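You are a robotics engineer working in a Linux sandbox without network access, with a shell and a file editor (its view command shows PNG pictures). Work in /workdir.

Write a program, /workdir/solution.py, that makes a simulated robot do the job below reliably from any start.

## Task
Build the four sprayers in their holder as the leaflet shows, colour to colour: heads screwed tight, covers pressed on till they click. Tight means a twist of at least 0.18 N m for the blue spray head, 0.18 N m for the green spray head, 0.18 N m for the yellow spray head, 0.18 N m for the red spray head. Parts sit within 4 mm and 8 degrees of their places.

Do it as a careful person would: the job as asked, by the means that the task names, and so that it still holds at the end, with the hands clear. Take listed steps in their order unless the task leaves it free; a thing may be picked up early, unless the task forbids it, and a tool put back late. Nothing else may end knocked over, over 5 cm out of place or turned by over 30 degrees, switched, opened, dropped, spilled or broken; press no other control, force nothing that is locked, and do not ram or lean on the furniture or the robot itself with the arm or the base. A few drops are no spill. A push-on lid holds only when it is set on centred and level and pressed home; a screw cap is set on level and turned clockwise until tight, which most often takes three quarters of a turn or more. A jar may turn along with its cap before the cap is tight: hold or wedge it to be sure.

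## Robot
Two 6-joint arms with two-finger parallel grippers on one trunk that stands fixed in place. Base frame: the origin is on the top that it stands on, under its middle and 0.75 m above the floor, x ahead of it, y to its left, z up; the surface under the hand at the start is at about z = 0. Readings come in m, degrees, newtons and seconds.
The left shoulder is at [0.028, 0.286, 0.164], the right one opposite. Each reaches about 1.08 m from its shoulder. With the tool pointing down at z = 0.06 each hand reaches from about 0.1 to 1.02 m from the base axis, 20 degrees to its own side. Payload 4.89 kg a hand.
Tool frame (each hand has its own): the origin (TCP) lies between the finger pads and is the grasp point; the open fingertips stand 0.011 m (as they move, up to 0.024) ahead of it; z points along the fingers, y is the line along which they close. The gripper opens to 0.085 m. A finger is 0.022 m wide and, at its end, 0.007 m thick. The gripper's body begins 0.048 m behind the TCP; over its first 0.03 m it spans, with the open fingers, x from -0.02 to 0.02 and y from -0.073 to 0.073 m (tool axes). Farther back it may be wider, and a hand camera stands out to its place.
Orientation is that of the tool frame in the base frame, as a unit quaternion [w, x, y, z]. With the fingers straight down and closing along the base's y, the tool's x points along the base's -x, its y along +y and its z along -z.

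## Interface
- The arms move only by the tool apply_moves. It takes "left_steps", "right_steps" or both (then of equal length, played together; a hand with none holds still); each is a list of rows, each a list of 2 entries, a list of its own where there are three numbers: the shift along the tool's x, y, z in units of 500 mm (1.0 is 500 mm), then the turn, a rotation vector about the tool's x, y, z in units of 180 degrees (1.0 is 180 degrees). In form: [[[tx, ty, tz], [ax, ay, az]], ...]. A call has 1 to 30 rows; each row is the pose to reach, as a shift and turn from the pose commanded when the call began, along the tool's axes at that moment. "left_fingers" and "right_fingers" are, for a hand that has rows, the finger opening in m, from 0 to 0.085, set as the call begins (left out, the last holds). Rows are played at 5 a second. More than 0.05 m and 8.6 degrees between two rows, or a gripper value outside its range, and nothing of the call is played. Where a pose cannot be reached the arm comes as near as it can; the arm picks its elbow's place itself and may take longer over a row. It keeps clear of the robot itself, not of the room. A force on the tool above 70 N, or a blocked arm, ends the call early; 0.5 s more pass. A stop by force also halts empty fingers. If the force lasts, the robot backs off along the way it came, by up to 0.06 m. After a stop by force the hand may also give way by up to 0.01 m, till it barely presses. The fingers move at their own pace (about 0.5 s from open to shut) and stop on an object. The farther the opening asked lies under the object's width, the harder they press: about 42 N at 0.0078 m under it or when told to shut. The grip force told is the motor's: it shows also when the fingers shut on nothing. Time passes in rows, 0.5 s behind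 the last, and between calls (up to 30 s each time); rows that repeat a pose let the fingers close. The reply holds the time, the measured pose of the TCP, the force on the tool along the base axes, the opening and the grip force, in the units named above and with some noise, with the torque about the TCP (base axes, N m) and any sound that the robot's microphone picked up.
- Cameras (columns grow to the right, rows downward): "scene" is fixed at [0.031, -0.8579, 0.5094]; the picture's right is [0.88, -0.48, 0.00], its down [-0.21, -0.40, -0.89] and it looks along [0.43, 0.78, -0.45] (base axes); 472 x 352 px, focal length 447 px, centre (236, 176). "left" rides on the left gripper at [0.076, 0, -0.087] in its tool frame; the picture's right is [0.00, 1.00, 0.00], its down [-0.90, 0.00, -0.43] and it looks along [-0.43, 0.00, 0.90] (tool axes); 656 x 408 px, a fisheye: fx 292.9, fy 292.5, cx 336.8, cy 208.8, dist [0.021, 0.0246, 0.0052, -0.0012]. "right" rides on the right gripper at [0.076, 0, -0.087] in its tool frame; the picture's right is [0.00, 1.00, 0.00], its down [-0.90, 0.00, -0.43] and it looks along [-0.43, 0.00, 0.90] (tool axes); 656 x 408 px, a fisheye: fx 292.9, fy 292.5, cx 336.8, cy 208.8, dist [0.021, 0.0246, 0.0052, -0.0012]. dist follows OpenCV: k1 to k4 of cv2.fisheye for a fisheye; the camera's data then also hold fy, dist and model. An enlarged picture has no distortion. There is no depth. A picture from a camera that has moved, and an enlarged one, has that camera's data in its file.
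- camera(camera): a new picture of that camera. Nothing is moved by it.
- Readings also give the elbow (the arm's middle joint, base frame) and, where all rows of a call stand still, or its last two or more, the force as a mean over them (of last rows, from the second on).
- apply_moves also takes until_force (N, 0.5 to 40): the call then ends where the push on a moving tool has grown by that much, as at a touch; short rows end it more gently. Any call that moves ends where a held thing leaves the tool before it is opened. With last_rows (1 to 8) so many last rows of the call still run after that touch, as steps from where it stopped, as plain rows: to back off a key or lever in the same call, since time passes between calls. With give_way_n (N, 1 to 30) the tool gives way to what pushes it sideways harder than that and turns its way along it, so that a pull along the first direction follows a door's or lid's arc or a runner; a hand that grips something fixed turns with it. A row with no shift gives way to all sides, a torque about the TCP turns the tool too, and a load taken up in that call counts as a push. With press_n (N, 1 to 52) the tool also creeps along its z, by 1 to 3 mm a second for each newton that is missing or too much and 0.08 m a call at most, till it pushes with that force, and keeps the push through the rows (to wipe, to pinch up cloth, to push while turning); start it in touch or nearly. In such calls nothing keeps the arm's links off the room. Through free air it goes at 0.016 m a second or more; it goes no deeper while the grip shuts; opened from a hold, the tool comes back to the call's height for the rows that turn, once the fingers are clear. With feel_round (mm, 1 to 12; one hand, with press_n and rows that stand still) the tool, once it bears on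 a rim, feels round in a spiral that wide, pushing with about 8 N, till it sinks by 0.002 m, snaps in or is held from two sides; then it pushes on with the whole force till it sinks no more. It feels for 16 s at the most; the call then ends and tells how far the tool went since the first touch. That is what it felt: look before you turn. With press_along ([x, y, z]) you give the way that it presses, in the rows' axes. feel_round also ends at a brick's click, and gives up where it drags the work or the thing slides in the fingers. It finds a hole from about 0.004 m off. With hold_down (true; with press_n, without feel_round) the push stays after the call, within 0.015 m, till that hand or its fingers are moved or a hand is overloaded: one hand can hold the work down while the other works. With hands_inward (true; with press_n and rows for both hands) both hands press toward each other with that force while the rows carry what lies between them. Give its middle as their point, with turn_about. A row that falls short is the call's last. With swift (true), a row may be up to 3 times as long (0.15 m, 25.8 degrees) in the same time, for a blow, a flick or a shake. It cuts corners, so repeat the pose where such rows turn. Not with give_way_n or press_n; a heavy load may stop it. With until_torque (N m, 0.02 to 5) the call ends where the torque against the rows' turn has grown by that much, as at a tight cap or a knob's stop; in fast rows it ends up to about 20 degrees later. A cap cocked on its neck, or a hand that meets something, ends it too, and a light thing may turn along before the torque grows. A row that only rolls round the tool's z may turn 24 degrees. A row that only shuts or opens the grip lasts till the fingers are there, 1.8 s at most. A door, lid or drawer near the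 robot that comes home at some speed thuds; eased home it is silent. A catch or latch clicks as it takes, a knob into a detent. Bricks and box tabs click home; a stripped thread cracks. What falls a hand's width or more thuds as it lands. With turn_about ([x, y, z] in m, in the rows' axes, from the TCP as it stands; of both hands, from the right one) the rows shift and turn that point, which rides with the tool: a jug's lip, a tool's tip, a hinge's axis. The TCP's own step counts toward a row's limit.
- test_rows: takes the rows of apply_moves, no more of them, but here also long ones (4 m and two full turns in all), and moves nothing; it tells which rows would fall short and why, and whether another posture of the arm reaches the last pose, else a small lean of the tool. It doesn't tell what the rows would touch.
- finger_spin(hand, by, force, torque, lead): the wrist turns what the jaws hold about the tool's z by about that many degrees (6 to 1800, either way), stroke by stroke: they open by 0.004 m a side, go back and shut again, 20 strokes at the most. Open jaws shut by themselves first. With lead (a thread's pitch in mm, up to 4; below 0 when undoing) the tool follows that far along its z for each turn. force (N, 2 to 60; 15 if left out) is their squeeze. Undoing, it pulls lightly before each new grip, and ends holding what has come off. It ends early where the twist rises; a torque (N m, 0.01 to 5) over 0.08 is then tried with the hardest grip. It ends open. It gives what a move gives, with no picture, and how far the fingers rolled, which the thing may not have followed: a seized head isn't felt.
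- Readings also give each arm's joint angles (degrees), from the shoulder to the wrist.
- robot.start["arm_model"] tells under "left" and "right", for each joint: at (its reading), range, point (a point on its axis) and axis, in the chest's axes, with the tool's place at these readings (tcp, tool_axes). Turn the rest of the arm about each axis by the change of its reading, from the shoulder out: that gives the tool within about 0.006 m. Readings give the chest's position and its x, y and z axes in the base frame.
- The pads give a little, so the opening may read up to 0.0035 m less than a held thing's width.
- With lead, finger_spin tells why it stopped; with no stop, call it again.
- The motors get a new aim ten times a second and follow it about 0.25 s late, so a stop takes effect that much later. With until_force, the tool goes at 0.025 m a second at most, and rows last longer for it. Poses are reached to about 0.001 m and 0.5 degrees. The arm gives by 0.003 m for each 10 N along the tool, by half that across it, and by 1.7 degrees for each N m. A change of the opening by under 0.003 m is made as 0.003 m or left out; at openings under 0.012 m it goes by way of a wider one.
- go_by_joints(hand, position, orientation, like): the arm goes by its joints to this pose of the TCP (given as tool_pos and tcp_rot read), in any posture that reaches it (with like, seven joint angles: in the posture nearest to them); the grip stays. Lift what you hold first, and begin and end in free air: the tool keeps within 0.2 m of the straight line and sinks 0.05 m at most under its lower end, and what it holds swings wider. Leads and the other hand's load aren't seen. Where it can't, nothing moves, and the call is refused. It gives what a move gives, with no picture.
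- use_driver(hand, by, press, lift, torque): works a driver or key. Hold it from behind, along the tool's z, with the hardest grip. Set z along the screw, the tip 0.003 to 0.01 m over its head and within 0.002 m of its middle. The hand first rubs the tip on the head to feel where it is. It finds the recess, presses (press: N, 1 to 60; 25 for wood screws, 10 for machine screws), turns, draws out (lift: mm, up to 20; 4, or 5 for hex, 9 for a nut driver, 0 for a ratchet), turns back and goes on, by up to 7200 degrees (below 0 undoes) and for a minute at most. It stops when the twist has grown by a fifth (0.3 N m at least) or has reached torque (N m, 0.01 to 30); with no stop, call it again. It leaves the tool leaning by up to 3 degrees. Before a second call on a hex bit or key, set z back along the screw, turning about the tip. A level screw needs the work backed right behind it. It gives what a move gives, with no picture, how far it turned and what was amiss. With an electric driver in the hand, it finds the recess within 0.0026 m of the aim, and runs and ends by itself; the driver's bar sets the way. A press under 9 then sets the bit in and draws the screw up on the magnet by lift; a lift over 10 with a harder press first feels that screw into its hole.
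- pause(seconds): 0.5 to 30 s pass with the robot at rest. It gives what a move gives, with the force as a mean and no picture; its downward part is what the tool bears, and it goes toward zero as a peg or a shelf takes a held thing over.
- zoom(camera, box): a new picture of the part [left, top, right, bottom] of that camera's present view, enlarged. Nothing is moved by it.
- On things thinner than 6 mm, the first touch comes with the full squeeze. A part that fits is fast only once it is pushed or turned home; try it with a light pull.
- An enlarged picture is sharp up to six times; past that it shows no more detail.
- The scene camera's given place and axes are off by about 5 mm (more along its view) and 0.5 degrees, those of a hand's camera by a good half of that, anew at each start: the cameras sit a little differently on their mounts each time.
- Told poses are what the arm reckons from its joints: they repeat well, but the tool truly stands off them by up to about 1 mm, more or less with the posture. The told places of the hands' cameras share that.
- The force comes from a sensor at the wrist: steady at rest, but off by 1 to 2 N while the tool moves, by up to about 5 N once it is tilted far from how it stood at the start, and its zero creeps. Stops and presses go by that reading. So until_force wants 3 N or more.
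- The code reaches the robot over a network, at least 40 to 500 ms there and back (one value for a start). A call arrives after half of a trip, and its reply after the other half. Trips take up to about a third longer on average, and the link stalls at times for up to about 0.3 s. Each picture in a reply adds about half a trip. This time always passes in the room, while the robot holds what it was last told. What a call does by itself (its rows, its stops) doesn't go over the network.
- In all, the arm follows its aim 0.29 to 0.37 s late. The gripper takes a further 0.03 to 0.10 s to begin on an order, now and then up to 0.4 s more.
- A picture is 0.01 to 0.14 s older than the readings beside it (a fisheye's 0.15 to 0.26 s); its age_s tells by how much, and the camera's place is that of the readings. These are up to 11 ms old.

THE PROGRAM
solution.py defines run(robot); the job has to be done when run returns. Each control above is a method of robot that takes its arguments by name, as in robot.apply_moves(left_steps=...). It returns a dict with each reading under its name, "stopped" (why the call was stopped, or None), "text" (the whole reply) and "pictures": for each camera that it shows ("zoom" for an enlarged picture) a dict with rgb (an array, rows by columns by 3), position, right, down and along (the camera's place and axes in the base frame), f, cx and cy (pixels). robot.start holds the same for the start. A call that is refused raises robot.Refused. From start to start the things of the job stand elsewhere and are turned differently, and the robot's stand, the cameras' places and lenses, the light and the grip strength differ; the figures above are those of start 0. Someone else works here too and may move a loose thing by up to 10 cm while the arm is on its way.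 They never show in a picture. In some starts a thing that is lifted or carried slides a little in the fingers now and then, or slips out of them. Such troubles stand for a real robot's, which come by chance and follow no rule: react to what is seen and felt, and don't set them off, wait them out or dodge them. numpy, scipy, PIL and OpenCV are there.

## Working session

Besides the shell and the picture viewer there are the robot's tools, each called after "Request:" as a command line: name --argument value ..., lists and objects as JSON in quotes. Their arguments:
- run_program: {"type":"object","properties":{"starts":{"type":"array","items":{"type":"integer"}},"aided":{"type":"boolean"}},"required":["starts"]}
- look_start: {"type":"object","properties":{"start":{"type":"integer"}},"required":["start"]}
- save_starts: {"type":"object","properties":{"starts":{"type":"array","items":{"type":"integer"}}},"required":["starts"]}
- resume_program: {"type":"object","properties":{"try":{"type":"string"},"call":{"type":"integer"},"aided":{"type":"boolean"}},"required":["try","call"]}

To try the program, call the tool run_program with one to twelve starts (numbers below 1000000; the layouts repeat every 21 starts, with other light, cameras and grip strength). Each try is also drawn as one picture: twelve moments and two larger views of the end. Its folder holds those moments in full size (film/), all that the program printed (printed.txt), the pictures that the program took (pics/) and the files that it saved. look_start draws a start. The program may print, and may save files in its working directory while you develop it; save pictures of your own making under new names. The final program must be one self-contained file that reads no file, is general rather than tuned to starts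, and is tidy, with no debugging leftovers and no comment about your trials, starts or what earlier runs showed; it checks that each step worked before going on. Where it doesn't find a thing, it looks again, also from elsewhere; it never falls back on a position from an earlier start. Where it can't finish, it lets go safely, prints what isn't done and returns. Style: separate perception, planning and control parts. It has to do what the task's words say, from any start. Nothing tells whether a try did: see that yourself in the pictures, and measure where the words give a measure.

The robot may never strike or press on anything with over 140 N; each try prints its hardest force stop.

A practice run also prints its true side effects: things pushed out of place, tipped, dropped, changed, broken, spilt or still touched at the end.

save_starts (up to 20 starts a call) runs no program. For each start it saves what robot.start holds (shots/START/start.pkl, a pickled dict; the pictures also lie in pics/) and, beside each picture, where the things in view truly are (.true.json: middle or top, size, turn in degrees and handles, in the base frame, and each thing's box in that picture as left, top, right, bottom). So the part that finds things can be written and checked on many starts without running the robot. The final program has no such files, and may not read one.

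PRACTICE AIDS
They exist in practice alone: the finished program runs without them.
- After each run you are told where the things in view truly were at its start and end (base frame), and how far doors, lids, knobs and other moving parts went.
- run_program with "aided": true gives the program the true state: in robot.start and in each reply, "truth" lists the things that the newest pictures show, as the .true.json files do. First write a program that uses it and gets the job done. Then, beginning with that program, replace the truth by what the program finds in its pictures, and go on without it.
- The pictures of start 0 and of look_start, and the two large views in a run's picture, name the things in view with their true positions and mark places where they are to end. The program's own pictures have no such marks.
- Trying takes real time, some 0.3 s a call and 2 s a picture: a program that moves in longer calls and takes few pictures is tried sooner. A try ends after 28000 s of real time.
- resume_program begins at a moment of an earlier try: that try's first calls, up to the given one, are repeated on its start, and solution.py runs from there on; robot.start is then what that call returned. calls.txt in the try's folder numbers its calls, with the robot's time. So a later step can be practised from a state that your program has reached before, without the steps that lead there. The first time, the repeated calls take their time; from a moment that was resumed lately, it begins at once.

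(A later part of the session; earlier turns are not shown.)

```bash
cd /workdir && cat src/d_vision.py src/e_fit.py
```

```text
# ======================================================================
# Perception
# ======================================================================

TABLE_TINT = np.array([0.10, 0.02, -0.12])
TONE_RAMPS = {"red": (0.20, 0.40), "green": (0.04, 0.20), "blue": (0.12, 0.30), "yellow": (0.30, 0.60),
              BLACK: (0.45, 0.9), GREY: (0.25, 0.55)}


def log_colour(rgb):
    return np.log(np.asarray(rgb, np.float32) + 12)


class Lens:
    """What is learnt about one hand camera: its true place on the mount and how it shows the table."""

    def __init__(self):
        self.correction = np.eye(4)
        self.table = None


class View:
    """One picture with its camera."""

    def __init__(self, picture, lens, robot_spheres):
        self.lens = lens
        self.rgb = np.asarray(picture["rgb"], np.uint8)
        self.focal = np.array([picture["f"], picture.get("fy", picture["f"])])
        self.middle = np.array([picture["cx"], picture["cy"]])
        self.distortion = picture["dist"] if picture.get("model") == "fisheye" else None
        self.told = shift(*picture["position"])
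        self.told[:3, :3] = Rotation.from_matrix(np.array([picture[k] for k in ("right", "down", "along")]).T).as_matrix()
        self.maps = {}
        self.open = self._uncovered(robot_spheres)

    def _uncovered(self, spheres):
        """The pixels that no part of the robot covers."""
        sight = spheres[:, :3] - self.pose[:3, 3]
        ahead = sight @ self.pose[:3, 2] > spheres[:, 3] + 0.01
        spheres, sight = spheres[ahead], unit(sight[ahead])
        one = unit(np.cross(sight, self.pose[:3, 0]))
        angles = np.linspace(0, 2 * np.pi, 12, endpoint=False)[:, None, None]
        rims = spheres[:, :3] + (1.2 * spheres[:, 3:] + 1.2 * MM) * (np.cos(angles) * one + np.sin(angles) * np.cross(sight, one))
        mask = np.ones(self.rgb.shape[:2], np.uint8)
        for rim in np.swapaxes(self.project(rims), 0, 1):
            cv2.fillConvexPoly(mask, np.clip(rim, -5000, 5000).astype(np.int32), 0)
        return mask.astype(bool)

    @property
    def pose(self):
        return self.told @ self.lens.correction

    def project(self, points):
        """Pixels at which points of the base frame show."""
        local = carry(inverse(self.pose), points)
        across, depth = local[..., :2], local[..., 2:]
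        if self.distortion is None:
            return self.middle + self.focal * across / np.maximum(depth, 1e-4)
        radius = np.maximum(np.linalg.norm(across, axis=-1, keepdims=True), 1e-9)
        theta = np.arctan2(radius, depth)
        bent = theta * np.polyval([*self.distortion[::-1], 1], theta ** 2)
        return self.middle + self.focal * across * bent / radius

    def rays(self, pixels):
        """Directions in the base frame along which pixels look."""
        across = (np.asarray(pixels, float) - self.middle) / self.focal
        depth = np.ones_like(across[..., :1])
        if self.distortion is not None:
            bent = theta = np.maximum(np.linalg.norm(across, axis=-1, keepdims=True), 1e-9)
            for _ in range(6):
                theta = bent / np.polyval([*self.distortion[::-1], 1], theta ** 2)
            across, depth = across * np.sin(theta) / bent, np.cos(theta)
        return unit(np.concatenate([across, depth], -1)) @ self.pose[:3, :3].T

    def on_level(self, pixels, height):
        """Points at the given height that pixels show."""
        rays, origin = self.rays(pixels), self.pose[:3, 3]
        return origin + rays * (height - origin[2]) / np.minimum(rays[..., 2:], -1e-3)

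    def faces(self, point):
        return (point - self.pose[:3, 3]) @ self.pose[:3, 2] > 0.05

    def shows(self, pixels, margin=3):
        size = np.array(self.rgb.shape[1::-1])
        column, row = np.moveaxis(np.clip(pixels, 0, size - 1).astype(int), -1, 0)
        return np.all((pixels >= margin) & (pixels < size - 1 - margin), axis=-1) & self.open[row, column]

    def strength(self, tone):
        """How strongly each pixel has a tone, judged against the table's colour."""
        if tone not in self.maps:
            relative = log_colour(cv2.GaussianBlur(self.rgb, (0, 0), 0.6)) - self.lens.table
            r, g, b = np.moveaxis(relative + TABLE_TINT, -1, 0)
            if tone == "red":
                value = r - g - 0.4 * np.maximum(g - b, 0)
            elif tone == "green":
                value = g - np.maximum(r, b)
            elif tone == "blue":
                value = b - np.maximum(r, g)
            elif tone == "yellow":
                value = np.minimum(r, g) - b - 1.5 * np.maximum(np.abs(r - g - 0.15) - 0.17, 0)
            elif tone == BLACK:
                value = -relative.max(-1)
            elif tone == WHITE:
                value = np.minimum(r, b)
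            elif tone == PRINT:
                value = cv2.GaussianBlur(cv2.morphologyEx(g, cv2.MORPH_BLACKHAT, np.ones((31, 31))), (0, 0), 2.5)
            else:
                value = np.minimum(b - r + 0.22, 0.3) * 2 - relative[..., 1] * 0.3
            self.maps[tone] = value.astype(np.float32)
        return self.maps[tone]

    def sample(self, tone, pixels):
        pixels = pixels.astype(np.float32)
        return cv2.remap(self.strength(tone), pixels[..., 0], pixels[..., 1], cv2.INTER_LINEAR,
                         borderMode=cv2.BORDER_REPLICATE)

    def mask(self, tone):
        return (membership(tone, self.strength(tone)) > 0.5) & self.open


def patches(mask, least=12, core=None):
    """The middle and the area of each connected patch of a mask that has some pixels in the core."""
    count, labels, stats, middles = cv2.connectedComponentsWithStats(mask.astype(np.uint8))
    areas = stats[:, cv2.CC_STAT_AREA]
    cores = areas if core is None else np.bincount(labels[core], minlength=count)
    return [(middles[k], areas[k]) for k in range(1, count) if areas[k] >= least and cores[k] >= 0.2 * areas[k]]


def membership(tone, strength):
    low, high = TONE_RAMPS[tone]
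    return np.clip((strength - low) / (high - low), 0, 1)


class Outline:
    """The borders of a tone that a shape at a pose should show in a view.

    A glossy face that is seen at a flat angle mirrors the table instead of showing its colour, so its
    border may lie anywhere across it: that is the border's slack.
    """

    def __init__(self, view, shape, pose, tone, others=(), most=220):
        self.view, self.tone = view, tone
        eye = carry(inverse(pose), view.pose[:3, 3])
        sight = unit(shape.points - eye)
        one, other = (-np.einsum("ij,ij->i", normal, sight) for normal in (shape.one, shape.other))
        index = np.flatnonzero((one > 0) != (other > 0))
        index = index[view.shows(view.project(carry(pose, shape.points[index])), 5)]
        if len(index) > most:
            run = np.cumsum(shape.lengths[index])
            index = index[np.unique(np.searchsorted(run, np.linspace(0, run[-1], most + 2)[1:-1]))]
        points, own = shape.points[index], shape.owners[index]
        distance = np.linalg.norm(points - eye, axis=1)
        side = unit(np.cross(shape.tangents[index], sight[index]))
        wanted = np.isin(shape.tones, (tone, OWN) if tone in COLOURS else (tone,))
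        (depth_a, solid_a), (depth_b, solid_b) = (shape.cast(eye, unit(points + k * MM * side - eye)) for k in (-0.5, 0.5))
        keep = (wanted[solid_a] != wanted[solid_b]) & ((solid_a == own) | (solid_b == own))
        keep &= np.minimum(depth_a, depth_b) > distance - 6 * MM
        side *= np.where(wanted[solid_a], 1, -1)[:, None]
        inside = points - side * (2.5 * distance / view.focal[0])[:, None]
        keep[keep] = wanted[shape.cast(eye, unit(inside[keep] - eye))[1]]
        for thing in others:
            relative = inverse(thing.pose) @ pose
            for offset in (-MM, MM):
                keep[keep] = ~thing.kind.shape.blocks(carry(relative, eye), carry(relative, (points + offset * side)[keep]))
        index = index[keep]
        self.points, self.tangents, self.outward = points[keep], shape.tangents[index], side[keep]
        shown = np.maximum(one, other)[index]
        width = np.linalg.norm(np.where((one > 0)[:, None], shape.one, shape.other)[index], axis=1)
        self.slack = shown * (shape.glossy[own[keep]] & (shown > MM) & (shown < 0.6 * width))

    def match(self, pose, reach):
        """Looks across each border, up to reach, for the step in the picture. Sets found, target and normal."""
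        view = self.view
        pixels = view.project(carry(pose, self.points))
        along = unit(view.project(carry(pose, self.points + 0.1 * MM * self.tangents)) - pixels)
        outward = view.project(carry(pose, self.points + 0.1 * MM * self.outward)) - pixels
        self.normal = along[:, ::-1] * [1, -1]
        rate = np.einsum("ij,ij->i", self.normal, outward) / (0.1 * MM)
        self.normal *= np.where(rate < 0, -1, 1)[:, None]
        self.scale = np.maximum(np.abs(rate), 1.0)
        self.found, self.target = np.zeros(len(pixels), bool), pixels
        if not len(pixels):
            return self
        span = int(np.clip((reach + self.slack.max() / 2) * np.median(self.scale), 3, 90))
        pixels = pixels - self.normal * (self.slack * self.scale / 2)[:, None]
        offsets = np.arange(-span - 4, span + 5)
        line = pixels[:, None] + offsets[:, None] * self.normal[:, None]
        profile = sum(view.sample(self.tone, line + k * along[:, None]) for k in (-1, 0, 1)) / 3
        member = membership(self.tone, profile)
        count = 2 * span + 1
        step = sum(member[:, 4 - k:4 - k + count] - member[:, 4 + k:4 + k + count] for k in (1, 2, 3)) / 3
        best = (step * (1 - 0.5 * np.abs(offsets[4:-4]) / span)).argmax(1)
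        rows = np.arange(len(best))
        window = profile[rows[:, None], best[:, None] + np.arange(9)]
        inner, outer = window[:, :3].max(1, keepdims=True), window[:, 7:].mean(1, keepdims=True)
        inner = np.minimum(inner, outer + 0.9)
        share = np.clip((window - outer) / np.maximum(inner - outer, 1e-3), 0, 1)
        share[:, :2] = 1
        place = offsets[best] + np.clip(2 * share - 0.5, 0, 1).sum(1) - 0.5
        self.target = pixels + place[:, None] * self.normal
        self.found = (step[rows, best] > 0.3) & view.shows(self.target)
        return self

    def errors(self, pose):
        """How far each matched step lies outside its border (or inside its slack), in m."""
        pixels = self.view.project(carry(pose, self.points))
        errors = np.einsum("ij,ij->i", self.normal, self.target - pixels) / self.scale
        return errors - np.clip(errors, -self.slack, 0)

    def slopes(self, pose):
        """How the borders move outward with a step of the pose (see nudged)."""
        pixels = self.view.project(carry(pose, self.points))
        moved = self.view.project(carry(pose, self.points + 1e-5 * np.eye(3)[:, None])) - pixels
        linear = np.einsum("kij,ij->ik", moved, self.normal) / (1e-5 * self.scale[:, None])
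        return np.c_[linear, np.cross(self.points, linear)]


def tukey(errors, width):
    return np.clip(1 - (errors / width) ** 2, 0, 1) ** 2


def in_line(thing, pose, view, others):
    """The other things that may stand between a view's camera and a thing at a pose."""
    shape, eye = thing.kind.shape, view.pose[:3, 3]
    sight = unit(carry(pose, shape.centre) - eye)
    return [other for other in others if other is not thing and other.pose is not None
            and np.linalg.norm(np.cross(other.centre - eye, sight)) < other.kind.shape.radius + shape.radius]


def outlines_of(thing, pose, views, others, reach):
    """The thing's outlines at a pose, matched to the pictures."""
    outlines = [Outline(view, thing.kind.shape, pose, tone, in_line(thing, pose, view, others)).match(pose, reach)
                for view in views for tone in thing.tones]
    return [outline for outline in outlines if len(outline.points)]


def evidence(outline, pose, reach):
    """Slopes and errors of an outline's matches, scaled by how far they can be trusted."""
    errors = outline.errors(pose)
    noise = 0.15 * MM + 0.5 / outline.scale
    weights = (outline.found & (errors != 0)) * tukey(errors, reach + 2 * noise) * min(1, 40 / len(errors))
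    trust = np.sqrt(weights) / noise
    return outline.slopes(pose) * trust[:, None], errors * trust


def agreement(outline, pose):
    """How many points of an outline the picture bears out."""
    return int((outline.found & (np.abs(outline.errors(pose)) < 0.7 * MM + 1 / outline.scale)).sum())


def leeway(shifts, turns):
    """How far a fit may be expected to move a pose: shifts in mm and turns in degrees."""
    return np.r_[np.multiply(shifts, MM), np.radians(turns)]


Fit = namedtuple("Fit", "pose agreed expected")


def fit(thing, pose, views, others, pivot, spread, reaches):
    """Fits a thing's outline to the pictures by moving it, within the spread, in the axes of the pivot."""
    first, moved, outlines = pose, np.zeros(6), []
    for reach in np.multiply(reaches, MM):
        outlines = outlines_of(thing, pose, views, others, reach)
        for narrowing in (1.5, 0.8, 0.5) if outlines else ():
            slopes, errors = map(np.concatenate, zip(*(evidence(o, pose, narrowing * reach) for o in outlines)))
            slopes = slopes @ adjoint(inverse(pose) @ nudged(pivot, moved))
            moved += np.linalg.solve(slopes.T @ slopes + np.diag(spread ** -2), slopes.T @ errors - moved / spread ** 2)
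            pose = nudged(pivot, moved) @ inverse(pivot) @ first
    agreed, expected = np.zeros((2, len(views)), int)
    for outline in outlines:
        agreed[views.index(outline.view)] += agreement(outline, pose)
        expected[views.index(outline.view)] += len(outline.points)
    return Fit(pose, agreed, expected)


def table_colour(views):
    """The usual colour of the middle of the table in some views of one camera."""
    grid = np.stack(np.meshgrid(np.linspace(0.1, 0.42, 30), np.linspace(-0.4, 0.4, 60), 0), -1).reshape(-1, 3)
    samples = []
    for view in views:
        pixels = view.project(grid)
        column, row = pixels[view.shows(pixels)].astype(int).T
        samples.append(log_colour(view.rgb[row, column]))
    samples = np.concatenate(samples)
    return np.median(samples[samples[:, 1] > np.percentile(samples[:, 1], 40)], axis=0)


def spot_holder(views):
    """A rough pose of the holder from patches that lie as its colour strips do, or None."""
    guesses = []
    for view in views:
        marks = [(k, view.on_level(middle, 0.039)) for k, colour in enumerate(COLOURS)
                 for middle, _ in patches(view.mask(colour), 100)]
        for (i, a), (j, b) in itertools.combinations(marks, 2):
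            if i < j and abs(np.linalg.norm(b - a) - (j - i) * POCKET_PITCH) < 6 * MM:
                pose = shift(*a) @ turn(Z, np.degrees(np.arctan2(*(b - a)[1::-1])))
                guesses.append(pose @ shift(*-HOLDER.shape.solids[2 + i].centre))
    ends = np.array([carry(pose, [0.2 * X, -0.2 * X]) for pose in guesses])
    votes = [(np.linalg.norm(ends - pair, axis=2).max(1) < 0.015).sum() for pair in ends]
    return guesses[np.argmax(votes)] if max(votes, default=0) >= 5 else None


def calibrate(lens, views, holder, others=()):
    """Finds how a camera truly sits on its hand, together with the holder's pose, from the colour strips."""
    spread = np.r_[leeway((4, 4, 4), (0.6, 0.6, 0.6)), leeway((50, 50, 0.01), (0.001, 0.001, 10))]
    for reach in np.array([9, 6, 3, 1.5, 1.5]) * MM:
        outlines = outlines_of(holder, holder.pose, views, others, reach)
        for narrowing in (1.5, 0.8, 0.5):
            rows, errors = [], []
            for outline in outlines:
                slopes, error = evidence(outline, holder.pose, narrowing * reach)
                rows.append(np.c_[-slopes @ adjoint(inverse(holder.pose) @ outline.view.pose), slopes])
                errors.append(error)
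            rows, errors = np.concatenate(rows), np.concatenate(errors)
            moved = np.r_[lens.correction[:3, 3], np.radians(rotation_vector(lens.correction)), np.zeros(6)]
            step = np.linalg.solve(rows.T @ rows + np.diag(spread ** -2), rows.T @ errors - moved / spread ** 2)
            lens.correction, holder.pose = nudged(lens.correction, step[:6]), nudged(holder.pose, step[6:])
    return sum(agreement(outline, holder.pose) for outline in outlines) / sum(len(outline.points) for outline in outlines)
```

```bash
cd /workdir && cat src/f_world.py
```

```text
def paint(canvas, view, shape, pose, tone, corner=(0, 0), scale=1.0):
    """Draws where a shape shows a tone (or any); the canvas begins at a corner of the view and has its own scale."""
    eye = carry(inverse(pose), view.pose[:3, 3])

    def polygon(points):
        return cv2.convexHull((((view.project(carry(pose, points)) - corner + 0.5) * scale - 0.5) * 16).astype(np.float32))

    def fill(outline, value):
        if outline is not None:
            cv2.fillConvexPoly(canvas, np.clip(outline, -1e5, 1e5).astype(np.int32), value, shift=4)

    for solid in sorted(shape.opaque, key=lambda solid: -np.linalg.norm(solid.centre - eye)):
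        corners = solid.hull.corners
        fill(polygon(corners), int(tone in (None, solid.tone) or (solid.tone == OWN and tone in COLOURS)))
        if solid.sleeve and abs(eye[2] - solid.centre[2]) > solid.half[2]:
            fill(polygon(corners[(corners[:, 2] > solid.centre[2]) == (eye[2] > solid.centre[2])]), 0)
        if solid.hole is not None:
            upper = solid.hole.corners[:, 2] > solid.centre[2]
            fill(cv2.intersectConvexConvex(polygon(solid.hole.corners[upper]), polygon(solid.hole.corners[~upper]))[1], 0)
    return canvas


def disc(radius):
    return cv2.getStructuringElement(cv2.MORPH_ELLIPSE, (2 * int(radius) + 1,) * 2)


def marked_point(kind):
    """The middle of the solids by which a kind is seen."""
    corners = np.concatenate([solid.hull.corners for solid in kind.shape.solids if solid.tone in kind.tones])
    return (corners.min(0) + corners.max(0)) / 2


def guesses(thing, view, pixel, count=3):
    """The rest poses in which a thing best explains the patch at a pixel, each with its score."""
    kind, tone, mark = thing.kind, thing.tones[0], marked_point(thing.kind)
    point = view.on_level(pixel, 0.03)
    size = max(np.linalg.norm(solid.hull.corners - mark, axis=1).max() for solid in kind.shape.solids if solid.tone in kind.tones)
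    radius = np.linalg.norm(view.project(point + size * unit(np.cross(X, point - view.pose[:3, 3]))) - pixel)
    scale, half, slack = min(1.0, 26 / radius), 50, 22
    corner = pixel - (half + slack) / scale
    warp = np.c_[np.eye(2) * scale, (0.5 - corner) * scale - 0.5]
    seen = membership(tone, view.strength(tone)) * view.open
    seen = cv2.warpAffine(cv2.GaussianBlur(seen, (0, 0), 0.4 / scale), warp, (2 * (half + slack),) * 2)
    reach = int(min(slack, 0.8 * radius * scale))
    seen = seen[slack - reach:len(seen) - slack + reach, slack - reach:len(seen) - slack + reach]
    scored = []
    for rank, down in enumerate(kind.rests):
        period = (kind.period or 1) if abs(down[2]) > 0.99 else 180 if kind in (BOTTLE, COVER) else 360
        for yaw in np.arange(0, period, 12):
            pose = resting(kind.shape, down, yaw, 0.008 if kind is TUBE and rank == 0 else 0.0)
            height = carry(pose, mark)[2]
            placed = shift(*view.on_level(pixel, height) - carry(pose, mark)) @ pose
            inside = paint(np.zeros((2 * half,) * 2, np.uint8), view, kind.shape, placed, tone, corner + slack / scale, scale)
            if inside.sum() < 6:
                continue
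            rim = cv2.dilate(inside, disc(3)) - inside
            scores = cv2.matchTemplate(seen, (inside / inside.sum() - rim / rim.sum()).astype(np.float32), cv2.TM_CCORR)
            _, score, _, place = cv2.minMaxLoc(scores)
            moved = view.on_level(pixel + (np.array(place) - reach) / scale, height) - carry(pose, mark)
            scored.append((score - 0.02 * bool(rank), shift(*moved) @ pose))
    best = []
    for score, pose in sorted(scored, key=lambda entry: -entry[0]):
        if len(best) < count and score > 0.3 and all(misfit(kind, pose, other)[1] > 30 for _, other in best):
            best.append((score, pose))
    return best


def nearest_twin(kind, pose, reference):
    """The pose, out of those in which a kind looks the same, that is nearest to a reference."""
    if kind in (RING, COVER) and pose[:3, 2] @ reference[:3, 2] < 0:
        pose = pose @ shift(z=2 * kind.shape.centre[2]) @ turn(X, 180)
    offset = heading(inverse(pose) @ reference)
    return pose @ turn(Z, offset - (wrapped(offset, kind.period) if kind.period else 0))


def misfit(kind, pose, reference):
    """Distance and angle between two poses of a kind."""
    mark = shift(*marked_point(kind))
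    return separation(nearest_twin(kind, pose, reference) @ mark, reference @ mark)


def share(result):
    return result.agreed.sum() / max(result.expected.sum(), 1)


def support(result):
    """How well the pictures bear a fit out: about one for each view that agrees fully."""
    shares = result.agreed / (result.expected + 12)
    return float(np.maximum(2 * shares - 1, -0.35)[result.expected > 25].sum())


def shown_area(thing, pose, view, others):
    """How many pixels of a view show a thing's tone when it is at a pose."""
    eye, mark = view.pose[:3, 3], carry(pose, marked_point(thing.kind))
    if not view.faces(mark):
        return 0
    canvas = np.zeros(view.open[::2, ::2].shape, np.uint8)
    pixels = 2 * np.argwhere(paint(canvas, view, thing.kind.shape, pose, thing.tones[0], scale=0.5) & view.open[::2, ::2])
    if not len(pixels):
        return 0
    points = eye + view.rays(pixels[::len(pixels) // 30 + 1, ::-1]) * (np.linalg.norm(mark - eye) - 0.01)
    hidden = np.zeros(len(points), bool)
    for other in in_line(thing, pose, view, others):
        hidden |= other.kind.shape.blocks(carry(inverse(other.pose), eye), carry(inverse(other.pose), points))
    return 4 * len(pixels) * (1 - hidden.mean()) ** 2


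def best_views(thing, pose, views, others, count=5):
    """The views that show most of a thing at a pose."""
    areas = np.array([shown_area(thing, pose, view, others) for view in views])
    return [views[k] for k in np.argsort(-areas)[:count] if areas[k] > 40]


def level_under(point, things):
    """The height of the plate that a point is over, or of the table."""
    for thing in things:
        if thing.kind in (RACK, STAND):
            plate = thing.kind.shape.solids[0]
            if np.all(np.abs(carry(inverse(thing.pose), point) - plate.centre)[:2] < plate.half[:2]):
                return 2 * plate.half[2]
    return 0.0


def nozzle_first(pose, views):
    """A head's colour looks nearly the same from both ends; this is the pose that has the white nozzle right."""
    plate, nozzle = HEAD.shape.solids[2], HEAD.shape.solids[-1]
    poses = pose, pose @ shift(2 * plate.centre[0]) @ turn(Z, 180)
    whiteness = np.zeros(2)
    for view in views:
        pixels = view.project(np.array([carry(p, nozzle.centre + 0.5 * (nozzle.hull.corners - nozzle.centre)) for p in poses]))
        if view.shows(pixels).all():
            whiteness += np.sort(view.sample(WHITE, pixels))[:, -12:].mean(1)
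    return poses[whiteness.argmax()]


def settle(thing, pose, views, others, reaches=(7, 3.5, 1.5)):
    """Fits a thing that lies about: flat on the table or on a plate, unless leaning fits clearly better."""
    kind = thing.kind
    pivot = shift(*carry(pose, marked_point(kind)))
    pose = fit(thing, pose, views, others, pivot, leeway((10, 10, 2), (0.01, 0.01, 15)), reaches[:-1]).pose
    if kind is HEAD:
        pose = nozzle_first(pose, views)
    level = level_under(pose[:3, 3], others) if kind.pinches else 0.0
    lowered = shift(z=level - carry(pose, kind.shape.corners)[:, 2].min()) @ pose
    flat = fit(thing, lowered, views, others, pivot, leeway((10, 10, 0.01), (0.01, 0.01, 15)), reaches[-2:])
    if 0.25 < share(flat) < 0.92 and kind.pinches and len(views) > 1:
        leaning = fit(thing, pose, views, others, pivot, leeway((10, 10, 6), (10, 10, 15)), (6, *reaches[-2:]))
        if share(leaning) > share(flat) + 0.08 and carry(leaning.pose, kind.shape.corners)[:, 2].min() > -3 * MM:
            return leaning
    return flat


def fit_in_hand(part, tool, view):
    """The pose of a held part: where it was taken if the picture bears that out, else where it has slid to."""
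    pivot = tool @ shift(z=0.018)
    kept = fit(part, part.pose, [view], (), pivot, leeway((1.5, 0.7, 0.01), (0.01, 0.01, 0.5)), (2.5, 1.2, 0.8))
    if kept.expected.sum() < 20 or (share(kept) > 0.75 and misfit(part.kind, kept.pose, part.pose)[0] < 2 * MM):
        return kept.pose
    slid = fit(part, part.pose, [view], (), pivot, leeway((5, 0.7, 4), (0.01, 6, 0.5)), (9, 6, 3, 1.5, 0.8))
    best = slid if share(slid) > share(kept) + 0.03 else kept
    return best.pose if share(best) > 0.35 else None


class World:
    """What is known of the things on the table."""

    def __init__(self, fixtures=()):
        self.fixtures = fixtures
        self.holder, self.rack, self.stand, self.leaflet = map(Thing, (HOLDER, RACK, STAND, LEAFLET))
        self.parts = [Thing(kind, "" if kind is TUBE else colour) for kind in STEPS for colour in COLOURS]
        self.wall = 0.53   # no part of an arm may go farther to the left

    @property
    def known(self):
        return [thing for thing in (self.holder, self.rack, self.stand, self.leaflet, *self.parts) if thing.pose is not None]

    @property
    def loose(self):
        return [part for part in self.parts if part.pose is not None and not part.fitted]

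    @property
    def missing(self):
        return [thing for thing in (self.stand, self.rack, *self.parts) if thing.pose is None]

    def part(self, kind, colour):
        return next((part for part in self.parts if part.kind is kind and part.colour == colour), None)

    def seat(self, kind, colour):
        """The pose in which a part of a kind ends on the sprayer of a colour."""
        if kind is COVER:
            return self.part(HEAD, colour).pose @ shift(4.05 * MM, 0, COVER.seat - HEAD.seat)
        return self.holder.pose @ shift((COLOURS.index(colour) - 1.5) * POCKET_PITCH, 0, kind.seat)

    def unexplained(self, view, tone):
        """Patches of a tone over the table that no known thing accounts for."""
        covered = np.zeros(view.open.shape, np.uint8)
        for thing in self.known:
            drawn = None if thing.kind is LEAFLET or tone == GREY or (thing.kind, tone) == (HOLDER, BLACK) else tone
            if drawn in (None, *thing.tones) and view.faces(thing.centre):
                covered |= paint(np.zeros_like(covered), view, thing.kind.shape, thing.pose, drawn)
        mask = cv2.morphologyEx(view.mask(tone).astype(np.uint8), cv2.MORPH_CLOSE, disc(1)) > cv2.dilate(covered, disc(3))
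        found = []
        for pixel, area in patches(mask, core=view.strength(tone) > np.interp(0.85, (0, 1), TONE_RAMPS[tone])):
            point = view.on_level(pixel, 0.14 if tone == BLACK else 0.02)
            sight = point - view.pose[:3, 3]
            size = area * (sight @ view.pose[:3, 2]) ** 3 / np.linalg.norm(sight) / view.focal.prod()
            least, most = {GREY: (4000, 40000), BLACK: (120, 900)}.get(tone, (120, 5000))
            if -0.12 < point[0] < 0.76 and -0.72 < point[1] < self.wall + 0.03 and least < size / MM ** 2 < most:
                found.append((pixel, point, size))
        return found

    def detect(self, views, wanted):
        """Looks for the wanted things among the unexplained patches and notes where they are."""
        for tone in (GREY, *COLOURS, BLACK) * 2:
            tried, finds = [], []
            while missing := {thing.kind: thing for thing in wanted if thing.pose is None and thing.tones[0] == tone}:
                seeds = [(size / np.linalg.norm(point - view.pose[:3, 3]) ** 2, view, pixel) for view in views
                         for pixel, point, size in self.unexplained(view, tone)
                         if not any(view is old and np.linalg.norm(pixel - place) < 8 for old, place in tried)]
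                sure = False
                for _, view, pixel in sorted(seeds, key=lambda seed: -seed[0])[:40 - len(tried)]:
                    tried.append((view, pixel))
                    find = self._explain(missing.values(), view, pixel, views)
                    finds += [find] if find else []
                    if sure := bool(find) and support(find[1]) > 1.2 and share(find[1]) > 0.8:
                        break
                finds = [(kind, result) for kind, result in finds if kind in missing and self._vacant(kind, result.pose)]
                if not finds:
                    break
                kind, result = finds[-1] if sure else max(finds, key=lambda find: support(find[1]))
                missing[kind].pose = result.pose

    def _explain(self, things, seed_view, pixel, views):
        """The kind and fit that best explain a patch, or None."""
        ranked = sorted(((score, thing, pose) for thing in things for score, pose in guesses(thing, seed_view, pixel)),
                        key=lambda entry: -entry[0])
        finds = []
        for score, thing, pose in ranked[:5]:
            if score > ranked[0][0] - 0.2:
                result = settle(thing, pose, best_views(thing, pose, views, self.known), self.known)
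                if support(result) > 0.6 and share(result) > 0.6 and (result.agreed > 15).sum() >= 2:
                    finds.append((thing.kind, result))
                    if share(result) > 0.93:
                        break
        return max(finds, key=lambda find: share(find[1]), default=None)

    def _vacant(self, kind, pose):
        mark = carry(pose, marked_point(kind))
        return all(np.linalg.norm(carry(thing.pose, marked_point(thing.kind)) - mark) > 0.018
                   for thing in self.parts if thing.pose is not None)

    def refit(self, thing, views, spread=None, reaches=(5, 2.5, 1.2)):
        """Fits a known thing anew. True: it is there; False: it is not; None: the views do not tell."""
        if spread is None:
            leaning = 3 * (min(angle_between(thing.pose[:3, :3] @ down, -Z) for down in thing.kind.rests[:3]) > 0.5)
            spread = leeway((4, 4, 0.01), (0.01 + leaning, 0.01 + leaning, 5))
        pivot = shift(*carry(thing.pose, marked_point(thing.kind)))
        result = fit(thing, thing.pose, views, self.known, pivot, spread, reaches)
        if result.expected.sum() < 40:
            return None
        if share(result) < 0.5:
            return False
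        thing.pose = result.pose
        return True

    def review(self, views, near, radius):
        """Checks the loose parts near a point, and forgets where those are that have gone."""
        for part in sorted(self.loose, key=lambda part: np.linalg.norm(part.centre - near)):
            if np.linalg.norm((part.centre - near)[:2]) < radius:
                showing = best_views(part, part.pose, views, self.known, 3)
                if showing and self.refit(part, showing) is False:
                    part.forget()

    def find_leaflet(self, views):
        """Finds the leaflet behind the holder by its print."""
        def on_sheet(lines):
            points = np.concatenate([np.linspace((0, -a, z), (0, -b, z), (b - a) // 16) for a, b, z in lines])
            return carry(LEAFLET_LEAN, points * MM)

        ink, paper = on_sheet(LEAFLET_INK), on_sheet(LEAFLET_PAPER)
        best = shift(*self.holder.pose[:3, 3] + 0.18 * X)
        for step, count in ((0.008, 15), (0.002, 3)):
            steps = np.arange(-count, count + 1) * step
            poses = np.array([best @ shift(x, y) @ turn(Z, yaw) for yaw in np.arange(-5, 6) * step * 250
                              for x in steps[np.abs(steps) < 0.06] for y in steps])
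            totals, counts = np.zeros((2, 2, len(poses)))
            for view in views:
                if view.shows(view.project(carry(best, paper))).mean() > 0.4:
                    for k, points in enumerate((ink, paper)):
                        pixels = view.project(points @ np.swapaxes(poses[:, :3, :3], 1, 2) + poses[:, None, :3, 3])
                        shown = view.shows(pixels)
                        totals[k] += (view.sample(PRINT, pixels) * shown).sum(1)
                        counts[k] += shown.sum(1)
            contrast = np.subtract(*totals / (counts + 10))
            best = poses[contrast.argmax()]
        self.leaflet.pose = best if contrast.max() > 0.2 else None

    def find_wall(self, views):
        """Finds the left edge of the table, along which the wall runs."""
        across = self.holder.pose[1, 3] + np.arange(0.42, 0.9, 0.003)
        grid = np.stack(np.meshgrid(np.linspace(0.15, 0.6, 24), across, 0), -1)[:, :, 0]
        grey, counts = np.zeros((2, len(across)))
        for view in views:
            pixels = view.project(grid)
            shown = view.shows(pixels)
            grey += (membership(GREY, view.sample(GREY, pixels)) * shown).sum(1)
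            counts += shown.sum(1)
        beyond = (grey > 0.5 * counts) | (counts < 10)
        self.wall = max(self.wall, across[np.argmax(beyond) if beyond.any() else -1] + 0.012)
```

```bash
cd /workdir && cat src/g1_planning.py src/g2_transfer.py
```

```text
# ======================================================================
# Planning
# ======================================================================

# An obstacle: a box about the origin of its pose, with rounded upright edges, grown by pad.
Box = namedtuple("Box", "pose half corner pad", defaults=(0.0, 0.0))

FAR = 0.04          # gaps wider than this are not told apart
TRAVEL_GAP = 0.025  # kept from everything on the way from place to place
LINK_GAP = 0.012    # kept between the arm's links and everything


def block(x, y, z, pad=0.0, frame=np.eye(4)):
    low, high = np.array([x, y, z], float).T
    return Box(frame @ shift(*(low + high) / 2), (high - low) / 2, 0.0, pad)


def boxes_of(shape, pose):
    return [Box(pose @ shift(*solid.centre), solid.half, solid.corner) for solid in shape.solids]


def boxes_round(spheres, pad=0.0):
    return [Box(shift(*sphere[:3]), np.zeros(3), 0.0, sphere[3] + pad) for sphere in spheres]


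MAST = [Box(shift(z=0.05), np.array([0.053, 0.053, 0.05]), 0.053, 0.002),
        block((-0.12, 0.088), (-0.03, 0.03), (0.07, 0.105), 0.004),
        block((-0.02, 0.02), (-0.02, 0.02), (0, 0.9), 0.015, shift(z=0.1) @ turn(Y, -14)),
        block((-0.3, -0.05), (-0.08, 0.08), (0.8, 1.0))]


def room(world):
    """The furniture, and the space that is left alone because it is not looked into."""
    boxes = [*MAST, *world.fixtures, block((-2, 2), (world.wall, 2), (-1, 2)), block((-2, -0.3), (-2, 2), (-1, 2)),
             block((-2, 2), (-2, -0.72), (-1, 0.38))]
    foot = world.leaflet.pose
    if foot is None:
        return boxes + [block((0.45, 2), (-2, 2), (-1, 0.27))]
    across = (-0.212, 0.212)
    return boxes + [block((0, 0.1), across, (0, 0.312), 0.004, foot @ LEAFLET_LEAN),
                    block((0, 0.2), across, (0, 0.004), 0.002, foot),
                    block((0.2, 2), (-2, 2), (-1, 0.28), 0.0, foot)]


def scenery(world, without=()):
    """Everything that an arm has to keep clear of, but for the other arm and the given things."""
    return room(world) + [box for thing in world.known if thing.kind is not LEAFLET and thing not in without
                          for box in boxes_of(thing.kind.shape, thing.pose)]


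class Obstacles:
    def __init__(self, boxes):
        poses, self.half, self.corner, self.pad = map(np.array, zip(*boxes))
        self.axes, self.centres = poses[:, :3, :3], poses[:, :3, 3]
        self.extent = np.einsum("bij,bj->bi", np.abs(self.axes), self.half) + self.pad[:, None] + FAR

    def gap(self, spheres):
        """The least distance from each set of spheres (sets x spheres x 4) to any box, at most FAR."""
        centres, radii = spheres[..., :3], spheres[..., 3:]
        low, high = (centres - radii).min(1)[:, None], (centres + radii).max(1)[:, None]
        sets, box = np.nonzero(np.all((low < self.centres + self.extent) & (high > self.centres - self.extent), -1))
        beyond = np.abs((centres[sets] - self.centres[box, None]) @ self.axes[box]) - self.half[box, None]
        corner = self.corner[box, None]
        level = self._outside(beyond[..., 0] + corner, beyond[..., 1] + corner) - corner
        distance = (self._outside(level, beyond[..., 2]) - radii[sets, :, 0]).min(1) - self.pad[box]
        gaps = np.full(len(spheres), FAR)
        np.minimum.at(gaps, sets, distance)
        return gaps

    @staticmethod
    def _outside(a, b):
        return np.hypot(np.maximum(a, 0), np.maximum(b, 0)) + np.minimum(np.maximum(a, b), 0)


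def sphere_gap(a, b):
    """The least distance between two sets of spheres, for each of their leading rows."""
    squares = (a[..., :3] ** 2).sum(-1)[..., None] + (b[..., :3] ** 2).sum(-1)[..., None, :]
    distance = np.sqrt(np.maximum(squares - 2 * a[..., :3] @ np.swapaxes(b[..., :3], -1, -2), 0))
    return (distance - a[..., 3, None] - b[..., None, :, 3]).min((-1, -2))


@lru_cache(maxsize=None)
def skin(kind):
    """Small spheres that cover a part."""
    points = np.concatenate([np.linspace(*solid.hull.edges[:2], 12).reshape(-1, 3) for solid in kind.shape.solids])
    points = points[np.unique(np.round(points / 0.014), axis=0, return_index=True)[1]]
    return np.c_[points, np.full(len(points), 3 * MM)]


def hand_with(opening, kind=None, held=None):
    """The hand as spheres, with a part that it holds at the given pose in the tool frame."""
    hand = hand_spheres(round(opening, 3))
    return hand if kind is None else np.concatenate([hand, carry_spheres(held, skin(kind))])


class Space:
    """Where one arm can be and go among some obstacles."""

    def __init__(self, linkage, boxes):
        self.linkage, self.obstacles = linkage, Obstacles(boxes)

    def gaps(self, joints, hand, table_pad=0.0):
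        """The hand's distance from the nearest thing for each row of joint angles; below zero if a link is too near."""
        upper, fore, wrist = self.linkage.spheres(joints)
        hand = carry_spheres(self.linkage.pose(joints), hand)
        links = np.min([self.obstacles.gap(part) for part in (upper[:, 3:], fore, wrist)], axis=0)
        links = np.min([links, wrist[..., 2].min(1) - 0.06, sphere_gap(wrist, upper),
                        sphere_gap(hand, np.concatenate([upper, fore], 1))], axis=0) - LINK_GAP
        gaps = np.minimum(self.obstacles.gap(hand), (hand[..., 2] - hand[..., 3]).min(1) - table_pad)
        return np.where(links < 0, np.minimum(links, gaps), gaps)

    def along(self, poses, hand, table_pad=0.0):
        """The least gap along a run of tool poses; minus infinity if the arm cannot follow it."""
        joints = self.linkage.solve(poses)
        if not np.all(np.abs(np.diff(joints, axis=0, prepend=joints[:1])) < 40):
            return -np.inf
        return self.gaps(joints, hand, table_pad).min()

    def reach(self, pose, way, hand, gap=4 * MM):
        """How much of a straight way (base axes) the hand can go from a pose, as the pose where it then is."""
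        poses = np.array([shift(*way * share) @ pose for share in np.linspace(0, 1, int(np.linalg.norm(way) / 0.015) + 2)])
        joints = self.linkage.solve(poses)
        free = np.logical_and.accumulate(np.all(np.abs(np.diff(joints, axis=0, prepend=joints[:1])) < 15, axis=1))
        gaps = self.gaps(joints[free], hand)
        return poses[max(np.logical_and.accumulate(gaps >= min(gap, gaps[:1].sum() - MM)).sum() - 1, 0)]

    def route(self, start, goal, hand):
        """Joint angles to pass through in straight lines from start to goal, or None."""
        ends = np.array([start, goal])
        points, allowed = self.linkage.pose(ends)[:, :3, 3], self.gaps(ends, hand) - 2 * MM

        def free(joints):
            away = np.linalg.norm(self.linkage.pose(joints)[:, None, :3, 3] - points, axis=2)
            needed = np.minimum((allowed + 0.2 * np.maximum(away - 0.02, 0)).min(1), TRAVEL_GAP)
            return self.gaps(joints, hand) >= needed

        def passable(a, b):
            return free(np.linspace(a, b, int(np.abs(a - b).max() / 1.5) + 2)).all()

        if passable(start, goal):
            return [start, goal]
        nodes = self._waypoints(ends)
        nodes = np.concatenate([ends, nodes[free(nodes)]])
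        cost = np.linalg.norm((nodes[:, None] - nodes) * [1, 1.5, 1, 0.4, 0.4, 0.2], axis=2) + 15
        known = set()
        for _ in range(400):
            previous = dijkstra(cost, indices=1, return_predecessors=True)[1]
            if previous[0] < 0:
                break
            path = [0]
            while path[-1] != 1:
                path.append(previous[path[-1]])
            for a, b in zip(path, path[1:]):
                if (a, b) not in known and not passable(nodes[a], nodes[b]):
                    cost[a, b] = cost[b, a] = 0
                    break
                known.add((a, b))
            else:
                return list(nodes[path])
        return None

    def _waypoints(self, ends):
        """Postures worth passing through: above both ends, and with the fingers down over the table."""
        poses = [shift(z=rise) @ pose for pose in self.linkage.pose(ends) for rise in (0.05, 0.12, 0.22)]
        poses += [pointing_down(x, y, z) for x in (0.2, 0.33, 0.46) for y in np.linspace(-0.45, 0.45, 7) for z in (0.3, 0.45)]
        nodes = self.linkage.solve(poses)
        nodes[6:, 5] = ends[:, 5].mean()
        return nodes[np.isfinite(nodes[:, 0])]


def tool_path(linkage, corners):
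    """Tool poses, each within one row of the last, along straight lines through joint space."""
    poses = []
    for a, b in zip(corners, corners[1:]):
        fine = linkage.pose(np.linspace(a, b, 41))
        steps = np.array([separation(p, q) for p, q in zip(fine, fine[1:])]) / [0.04, 7.5]
        rows = np.r_[0, np.cumsum(np.maximum(steps.max(1), np.abs(a - b).max() / 40 / 10) + 1e-6)]
        shares = np.interp(np.linspace(0, rows[-1], int(rows[-1]) + 2)[1:], rows, np.linspace(0, 1, 41))
        poses += [*linkage.pose(a + shares[:, None] * (b - a)), fine[-1]]
    return poses


# Postures in which an arm can wait out of the other one's way.
RESTS = np.array([[pan, lift, bend, lift + bend, 90, 0] for pan in range(-90, 151, 15)
                  for lift, bend in ((0, 85), (-20, 85), (-30, 115), (-5, 50))], float)


Grip = namedtuple("Grip", "tool width cost")   # tool: the TCP's pose in the part's axes
Pick = namedtuple("Pick", "cost opening")
Transfer = namedtuple("Transfer", "cost linkage part grip opening goal release")

LEAST_GAP = 1.2 * MM
LIFT = 0.065


@lru_cache(maxsize=None)
def grips(kind):
    """All the ways in which the hand fits round a part."""
    found = []
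    for pinch in kind.pinches:
        width = pinch.width * MM
        upright = shift(*np.multiply(pinch.point, MM)) @ pointing_down(0, 0, 0, np.degrees(np.arctan2(-pinch.axis[0], pinch.axis[1])))
        for spin, tilt, (rank, depth) in itertools.product(range(0, 360, 180 if kind.period else 15), range(-170, 181, 10),
                                                           enumerate(pinch.depths)):
            tool = upright @ turn(Z, spin) @ turn(Y, tilt) @ shift(z=depth * MM - fingertip(width))
            found.append(Grip(tool, width, pinch.cost + 0.7 * rank + abs(tilt) / 18))
    part = Obstacles(boxes_of(kind.shape, np.eye(4)))
    return [grip for grip in found if part.gap(carry_spheres(grip.tool, hand_with(grip.width + 3 * MM))[None])[0] > -0.3 * MM]


def slant_of(poses):
    """How far tool poses lean from straight down."""
    return np.degrees(np.arccos(np.clip(-poses[..., 2, 2], -1, 1)))


def tightness(gap):
    return np.inf if gap < LEAST_GAP else 4 * max(1 - gap / 0.01, 0) ** 1.5


def run_of(pose, way):
    return np.array([shift(*way * share) @ pose for share in (0, 0.1, 0.25, 0.45, 0.7, 1)])


def way_out(part, pose):
    """The way from a grip at a pose up to where the fingertips are clear of the part."""
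    across = pose[:3, 1]
    up = unit(Z - across * across[2])
    spheres = carry_spheres(pose, hand_with(0.0))
    depth = (carry(part.pose, part.kind.shape.corners) @ up).max() - (spheres[:, :3] @ up - spheres[:, 3]).min()
    return up * (depth + 0.012)


def widest_opening(space, pose, way, width):
    """The best opening with which the empty hand comes to a grip or leaves it."""
    choices = [Pick(np.inf, 0.085)]
    for cost, room_ in ((0, 0.02), (0.7, 0.013), (2, 0.007)):
        opening = min(width + room_, 0.085)
        if cost < min(choices).cost:
            choices.append(Pick(cost + tightness(space.along(run_of(pose, way), hand_with(opening), -FAR)), opening))
    return min(choices)


def pick_cost(space, part, grip):
    """What it costs to take a part with a grip, and with which opening."""
    pose, hand = part.pose @ grip.tool, hand_with(grip.width)
    spheres = carry_spheres(pose, hand)
    if (spheres[:, 2] - spheres[:, 3]).min() < 1.5 * MM:
        return Pick(np.inf, 0.085)
    coming = widest_opening(space, pose, way_out(part, pose), grip.width)
    if np.isinf(coming.cost):
        return coming
    return Pick(coming.cost + 0.3 * tightness(space.along(run_of(pose, LIFT * Z), hand, -FAR)), coming.opening)


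def place_cost(space, pose, width, rise):
    """What it costs to set a part down with the tool at a pose, and how wide the fingers then open."""
    hand = hand_with(width)
    spheres = carry_spheres(pose, hand)
    if (spheres[:, 2] - spheres[:, 3]).min() < 1.5 * MM:
        return Pick(np.inf, 0.085)
    coming = 0.3 * tightness(space.along(run_of(pose, rise * Z), hand, -FAR))
    if np.isinf(coming):
        return Pick(np.inf, 0.085)
    leaving = widest_opening(space, pose, LIFT * Z, width)
    return Pick(coming + leaving.cost, leaving.opening)


def winding_room(linkage, joints):
    """How far the wrist can still roll clockwise, as seen from above."""
    return linkage.HIGH[5] - 4 - joints[..., 5] * linkage.mirror[1]


def plan_transfer(world, linkages, part, goals, fitting, without=()):
    """The cheapest way to bring a part to one of some goals with one grip, or None."""
    kind, goals, best = part.kind, np.array(goals), None
    usable = [grip for grip in grips(kind) if slant_of(part.pose @ grip.tool) < 62 and abs((part.pose @ grip.tool)[2, 1]) < 0.5]
    if not usable or not len(goals):
        return None
    tools = np.array([grip.tool for grip in usable])
    for linkage in linkages:
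        columns = [other.column for other in linkages if other is not linkage]
        space = Space(linkage, scenery(world, (part, *without)) + boxes_round(columns))
        starts, ends = part.pose @ tools, goals @ tools[:, None]
        first, last = linkage.solve(starts)[:, None], linkage.solve(ends)
        costs = (np.array([grip.cost for grip in usable]) + slant_of(starts) / 25)[:, None] + slant_of(ends) / 25
        costs += np.abs(first[..., 5] - last[..., 5]) / 250 + linkage.strain(first) + linkage.strain(last)
        costs[slant_of(ends) > (kind.slant if fitting else 60) + 2] = np.nan
        if fitting and kind is HEAD:
            costs += np.where(winding_room(linkage, last) < 60, 4, 0)
        picks, places = {}, {}
        for k, goal in zip(*np.unravel_index(np.argsort(costs, None), costs.shape)):
            limit = best.cost if best else np.inf
            if not costs[k, goal] < limit:
                break
            if k not in picks:
                picks[k] = pick_cost(space, part, usable[k])
            if costs[k, goal] + picks[k].cost >= limit:
                continue
            key = (ends[k, goal].round(3) + 0.0).tobytes(), usable[k].width
            if key not in places:
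                places[key] = place_cost(space, ends[k, goal], usable[k].width, kind.rise if fitting else LIFT)
            total = costs[k, goal] + picks[k].cost + places[key].cost
            if total < limit:
                best = Transfer(total, linkage, part, usable[k], picks[k].opening, goals[goal], places[key].opening)
    return best


def plan_release(world, linkage, part, grip):
    """The way to lay a part that is in the hand on a free spot, or None."""
    space = Space(linkage, scenery(world, (part,)))
    for goals in layouts(part.kind, free_spots(world, part)):
        ends = np.array(goals).reshape(-1, 4, 4) @ grip.tool
        costs = slant_of(ends) / 25 + linkage.strain(linkage.solve(ends))
        for k in np.argsort(costs)[:np.isfinite(costs).sum()]:
            place = place_cost(space, ends[k], grip.width, LIFT)
            if place.cost < 3:
                return Transfer(place.cost, linkage, part, grip, place.opening, goals[k], place.opening)
    return None


def twins(kind, pose):
    """The poses in which a kind looks as it does at the given one."""
    return [pose @ turn(Z, angle) for angle in np.arange(0, 360, kind.period or 15)]


def free_spots(world, part, count=8):
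    """Places on the table, best first, that leave room round a part for the hand."""
    grid = np.stack(np.meshgrid(np.arange(0.14, 0.62, 0.02), np.arange(-0.5, 0.5, 0.02)), -1).reshape(-1, 2)
    reach = part.kind.shape.radius if part.kind is not BOTTLE else 0.04
    columns = balls(np.c_[grid, 0.01 + 0 * grid[:, 0]], np.c_[grid, 0.13 + 0 * grid[:, 0]], 4, reach + 0.015)
    gaps = Obstacles(scenery(world, (part,))).gap(columns)
    scores = np.where(gaps > 0, gaps - 0.06 * np.linalg.norm(grid - [0.3, 0], axis=1), -np.inf)
    spots = []
    while len(spots) < count and np.isfinite(scores.max()):
        spots.append(grid[scores.argmax()])
        scores[np.linalg.norm(grid - spots[-1], axis=1) < 0.1] = -np.inf
    return spots


def layouts(kind, spots):
    """For each way in which a kind can be laid down, upright first, its poses on some spots."""
    return [[shift(*spot) @ resting(kind.shape, down, yaw) for spot in spots for yaw in range(0, 360, 30)]
            for down in kind.rests[kind is TUBE:3]]


def plan_detour(world, linkages, part, seats):
    """The way to lay a part on a free spot from which it can be taken better, or None."""
    rests = layouts(part.kind, free_spots(world, part))
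    upright = [] if part.kind is TUBE else rests.pop(0)

    def helps(pose):
        trial = Thing(part.kind, part.colour, pose)
        return any(plan_transfer(world, linkages, trial, goals, goals is seats, (part,)) for goals in (seats, upright))

    if transfer := plan_transfer(world, linkages, part, upright, False):
        return transfer
    for goals in rests:
        if plan_transfer(world, linkages, part, goals, False):
            if transfer := plan_transfer(world, linkages, part, list(itertools.islice(filter(helps, goals), 6)), False):
                return transfer
    return None


def plan_clearing(world, linkages, part):
    """The way to move aside a loose neighbour that keeps the hand from a part, or None."""
    near = [other for other in world.parts if other is not part and other.pose is not None and not other.fitted
            and np.linalg.norm(other.centre - part.centre) < 0.16]
    for other in sorted(near, key=lambda other: np.linalg.norm(other.centre - part.centre)):
        if plan_transfer(world, linkages, part, [part.pose], fitting=False, without=(other,)):
            for goals in layouts(other.kind, free_spots(world, other)):
                if transfer := plan_transfer(world, linkages, other, goals, False):
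                    return transfer
    return None


def plan_vantage(world, linkages, point, eyes):
    """An arm and a posture that give a good view of a point, away from some earlier camera places."""
    poses = np.array([pointing_down(*point[:2], 0.34, yaw) @ shift(back, side) for yaw in range(0, 360, 30)
                      for back in (-0.1, 0.03, 0.14) for side in (-0.15, 0, 0.15)])
    cameras = poses[:, :3] @ [0.076, 0, -0.087, 1]
    costs = np.abs(np.linalg.norm((cameras - point)[:, :2], axis=1) - 0.12) * 10
    for eye in eyes:
        costs[np.linalg.norm(cameras - eye, axis=1) < 0.14] += 10
    best = np.inf, None, None
    for linkage in linkages:
        joints = linkage.solve(poses)
        valid = np.isfinite(joints[:, 0])
        if valid.any():
            columns = boxes_round(other.column for other in linkages if other is not linkage)
            gaps = Space(linkage, scenery(world) + columns).gaps(joints[valid], hand_with(0.085))
            total = np.where(gaps > TRAVEL_GAP, costs[valid] + linkage.strain(joints[valid]) + np.abs(joints[valid, 5]) / 300
                             + np.linalg.norm(point - linkage.column[:3]), np.inf)
            if total.min() < best[0]:
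                best = total.min(), linkage, joints[valid][total.argmin()]
    return best[1:]
```

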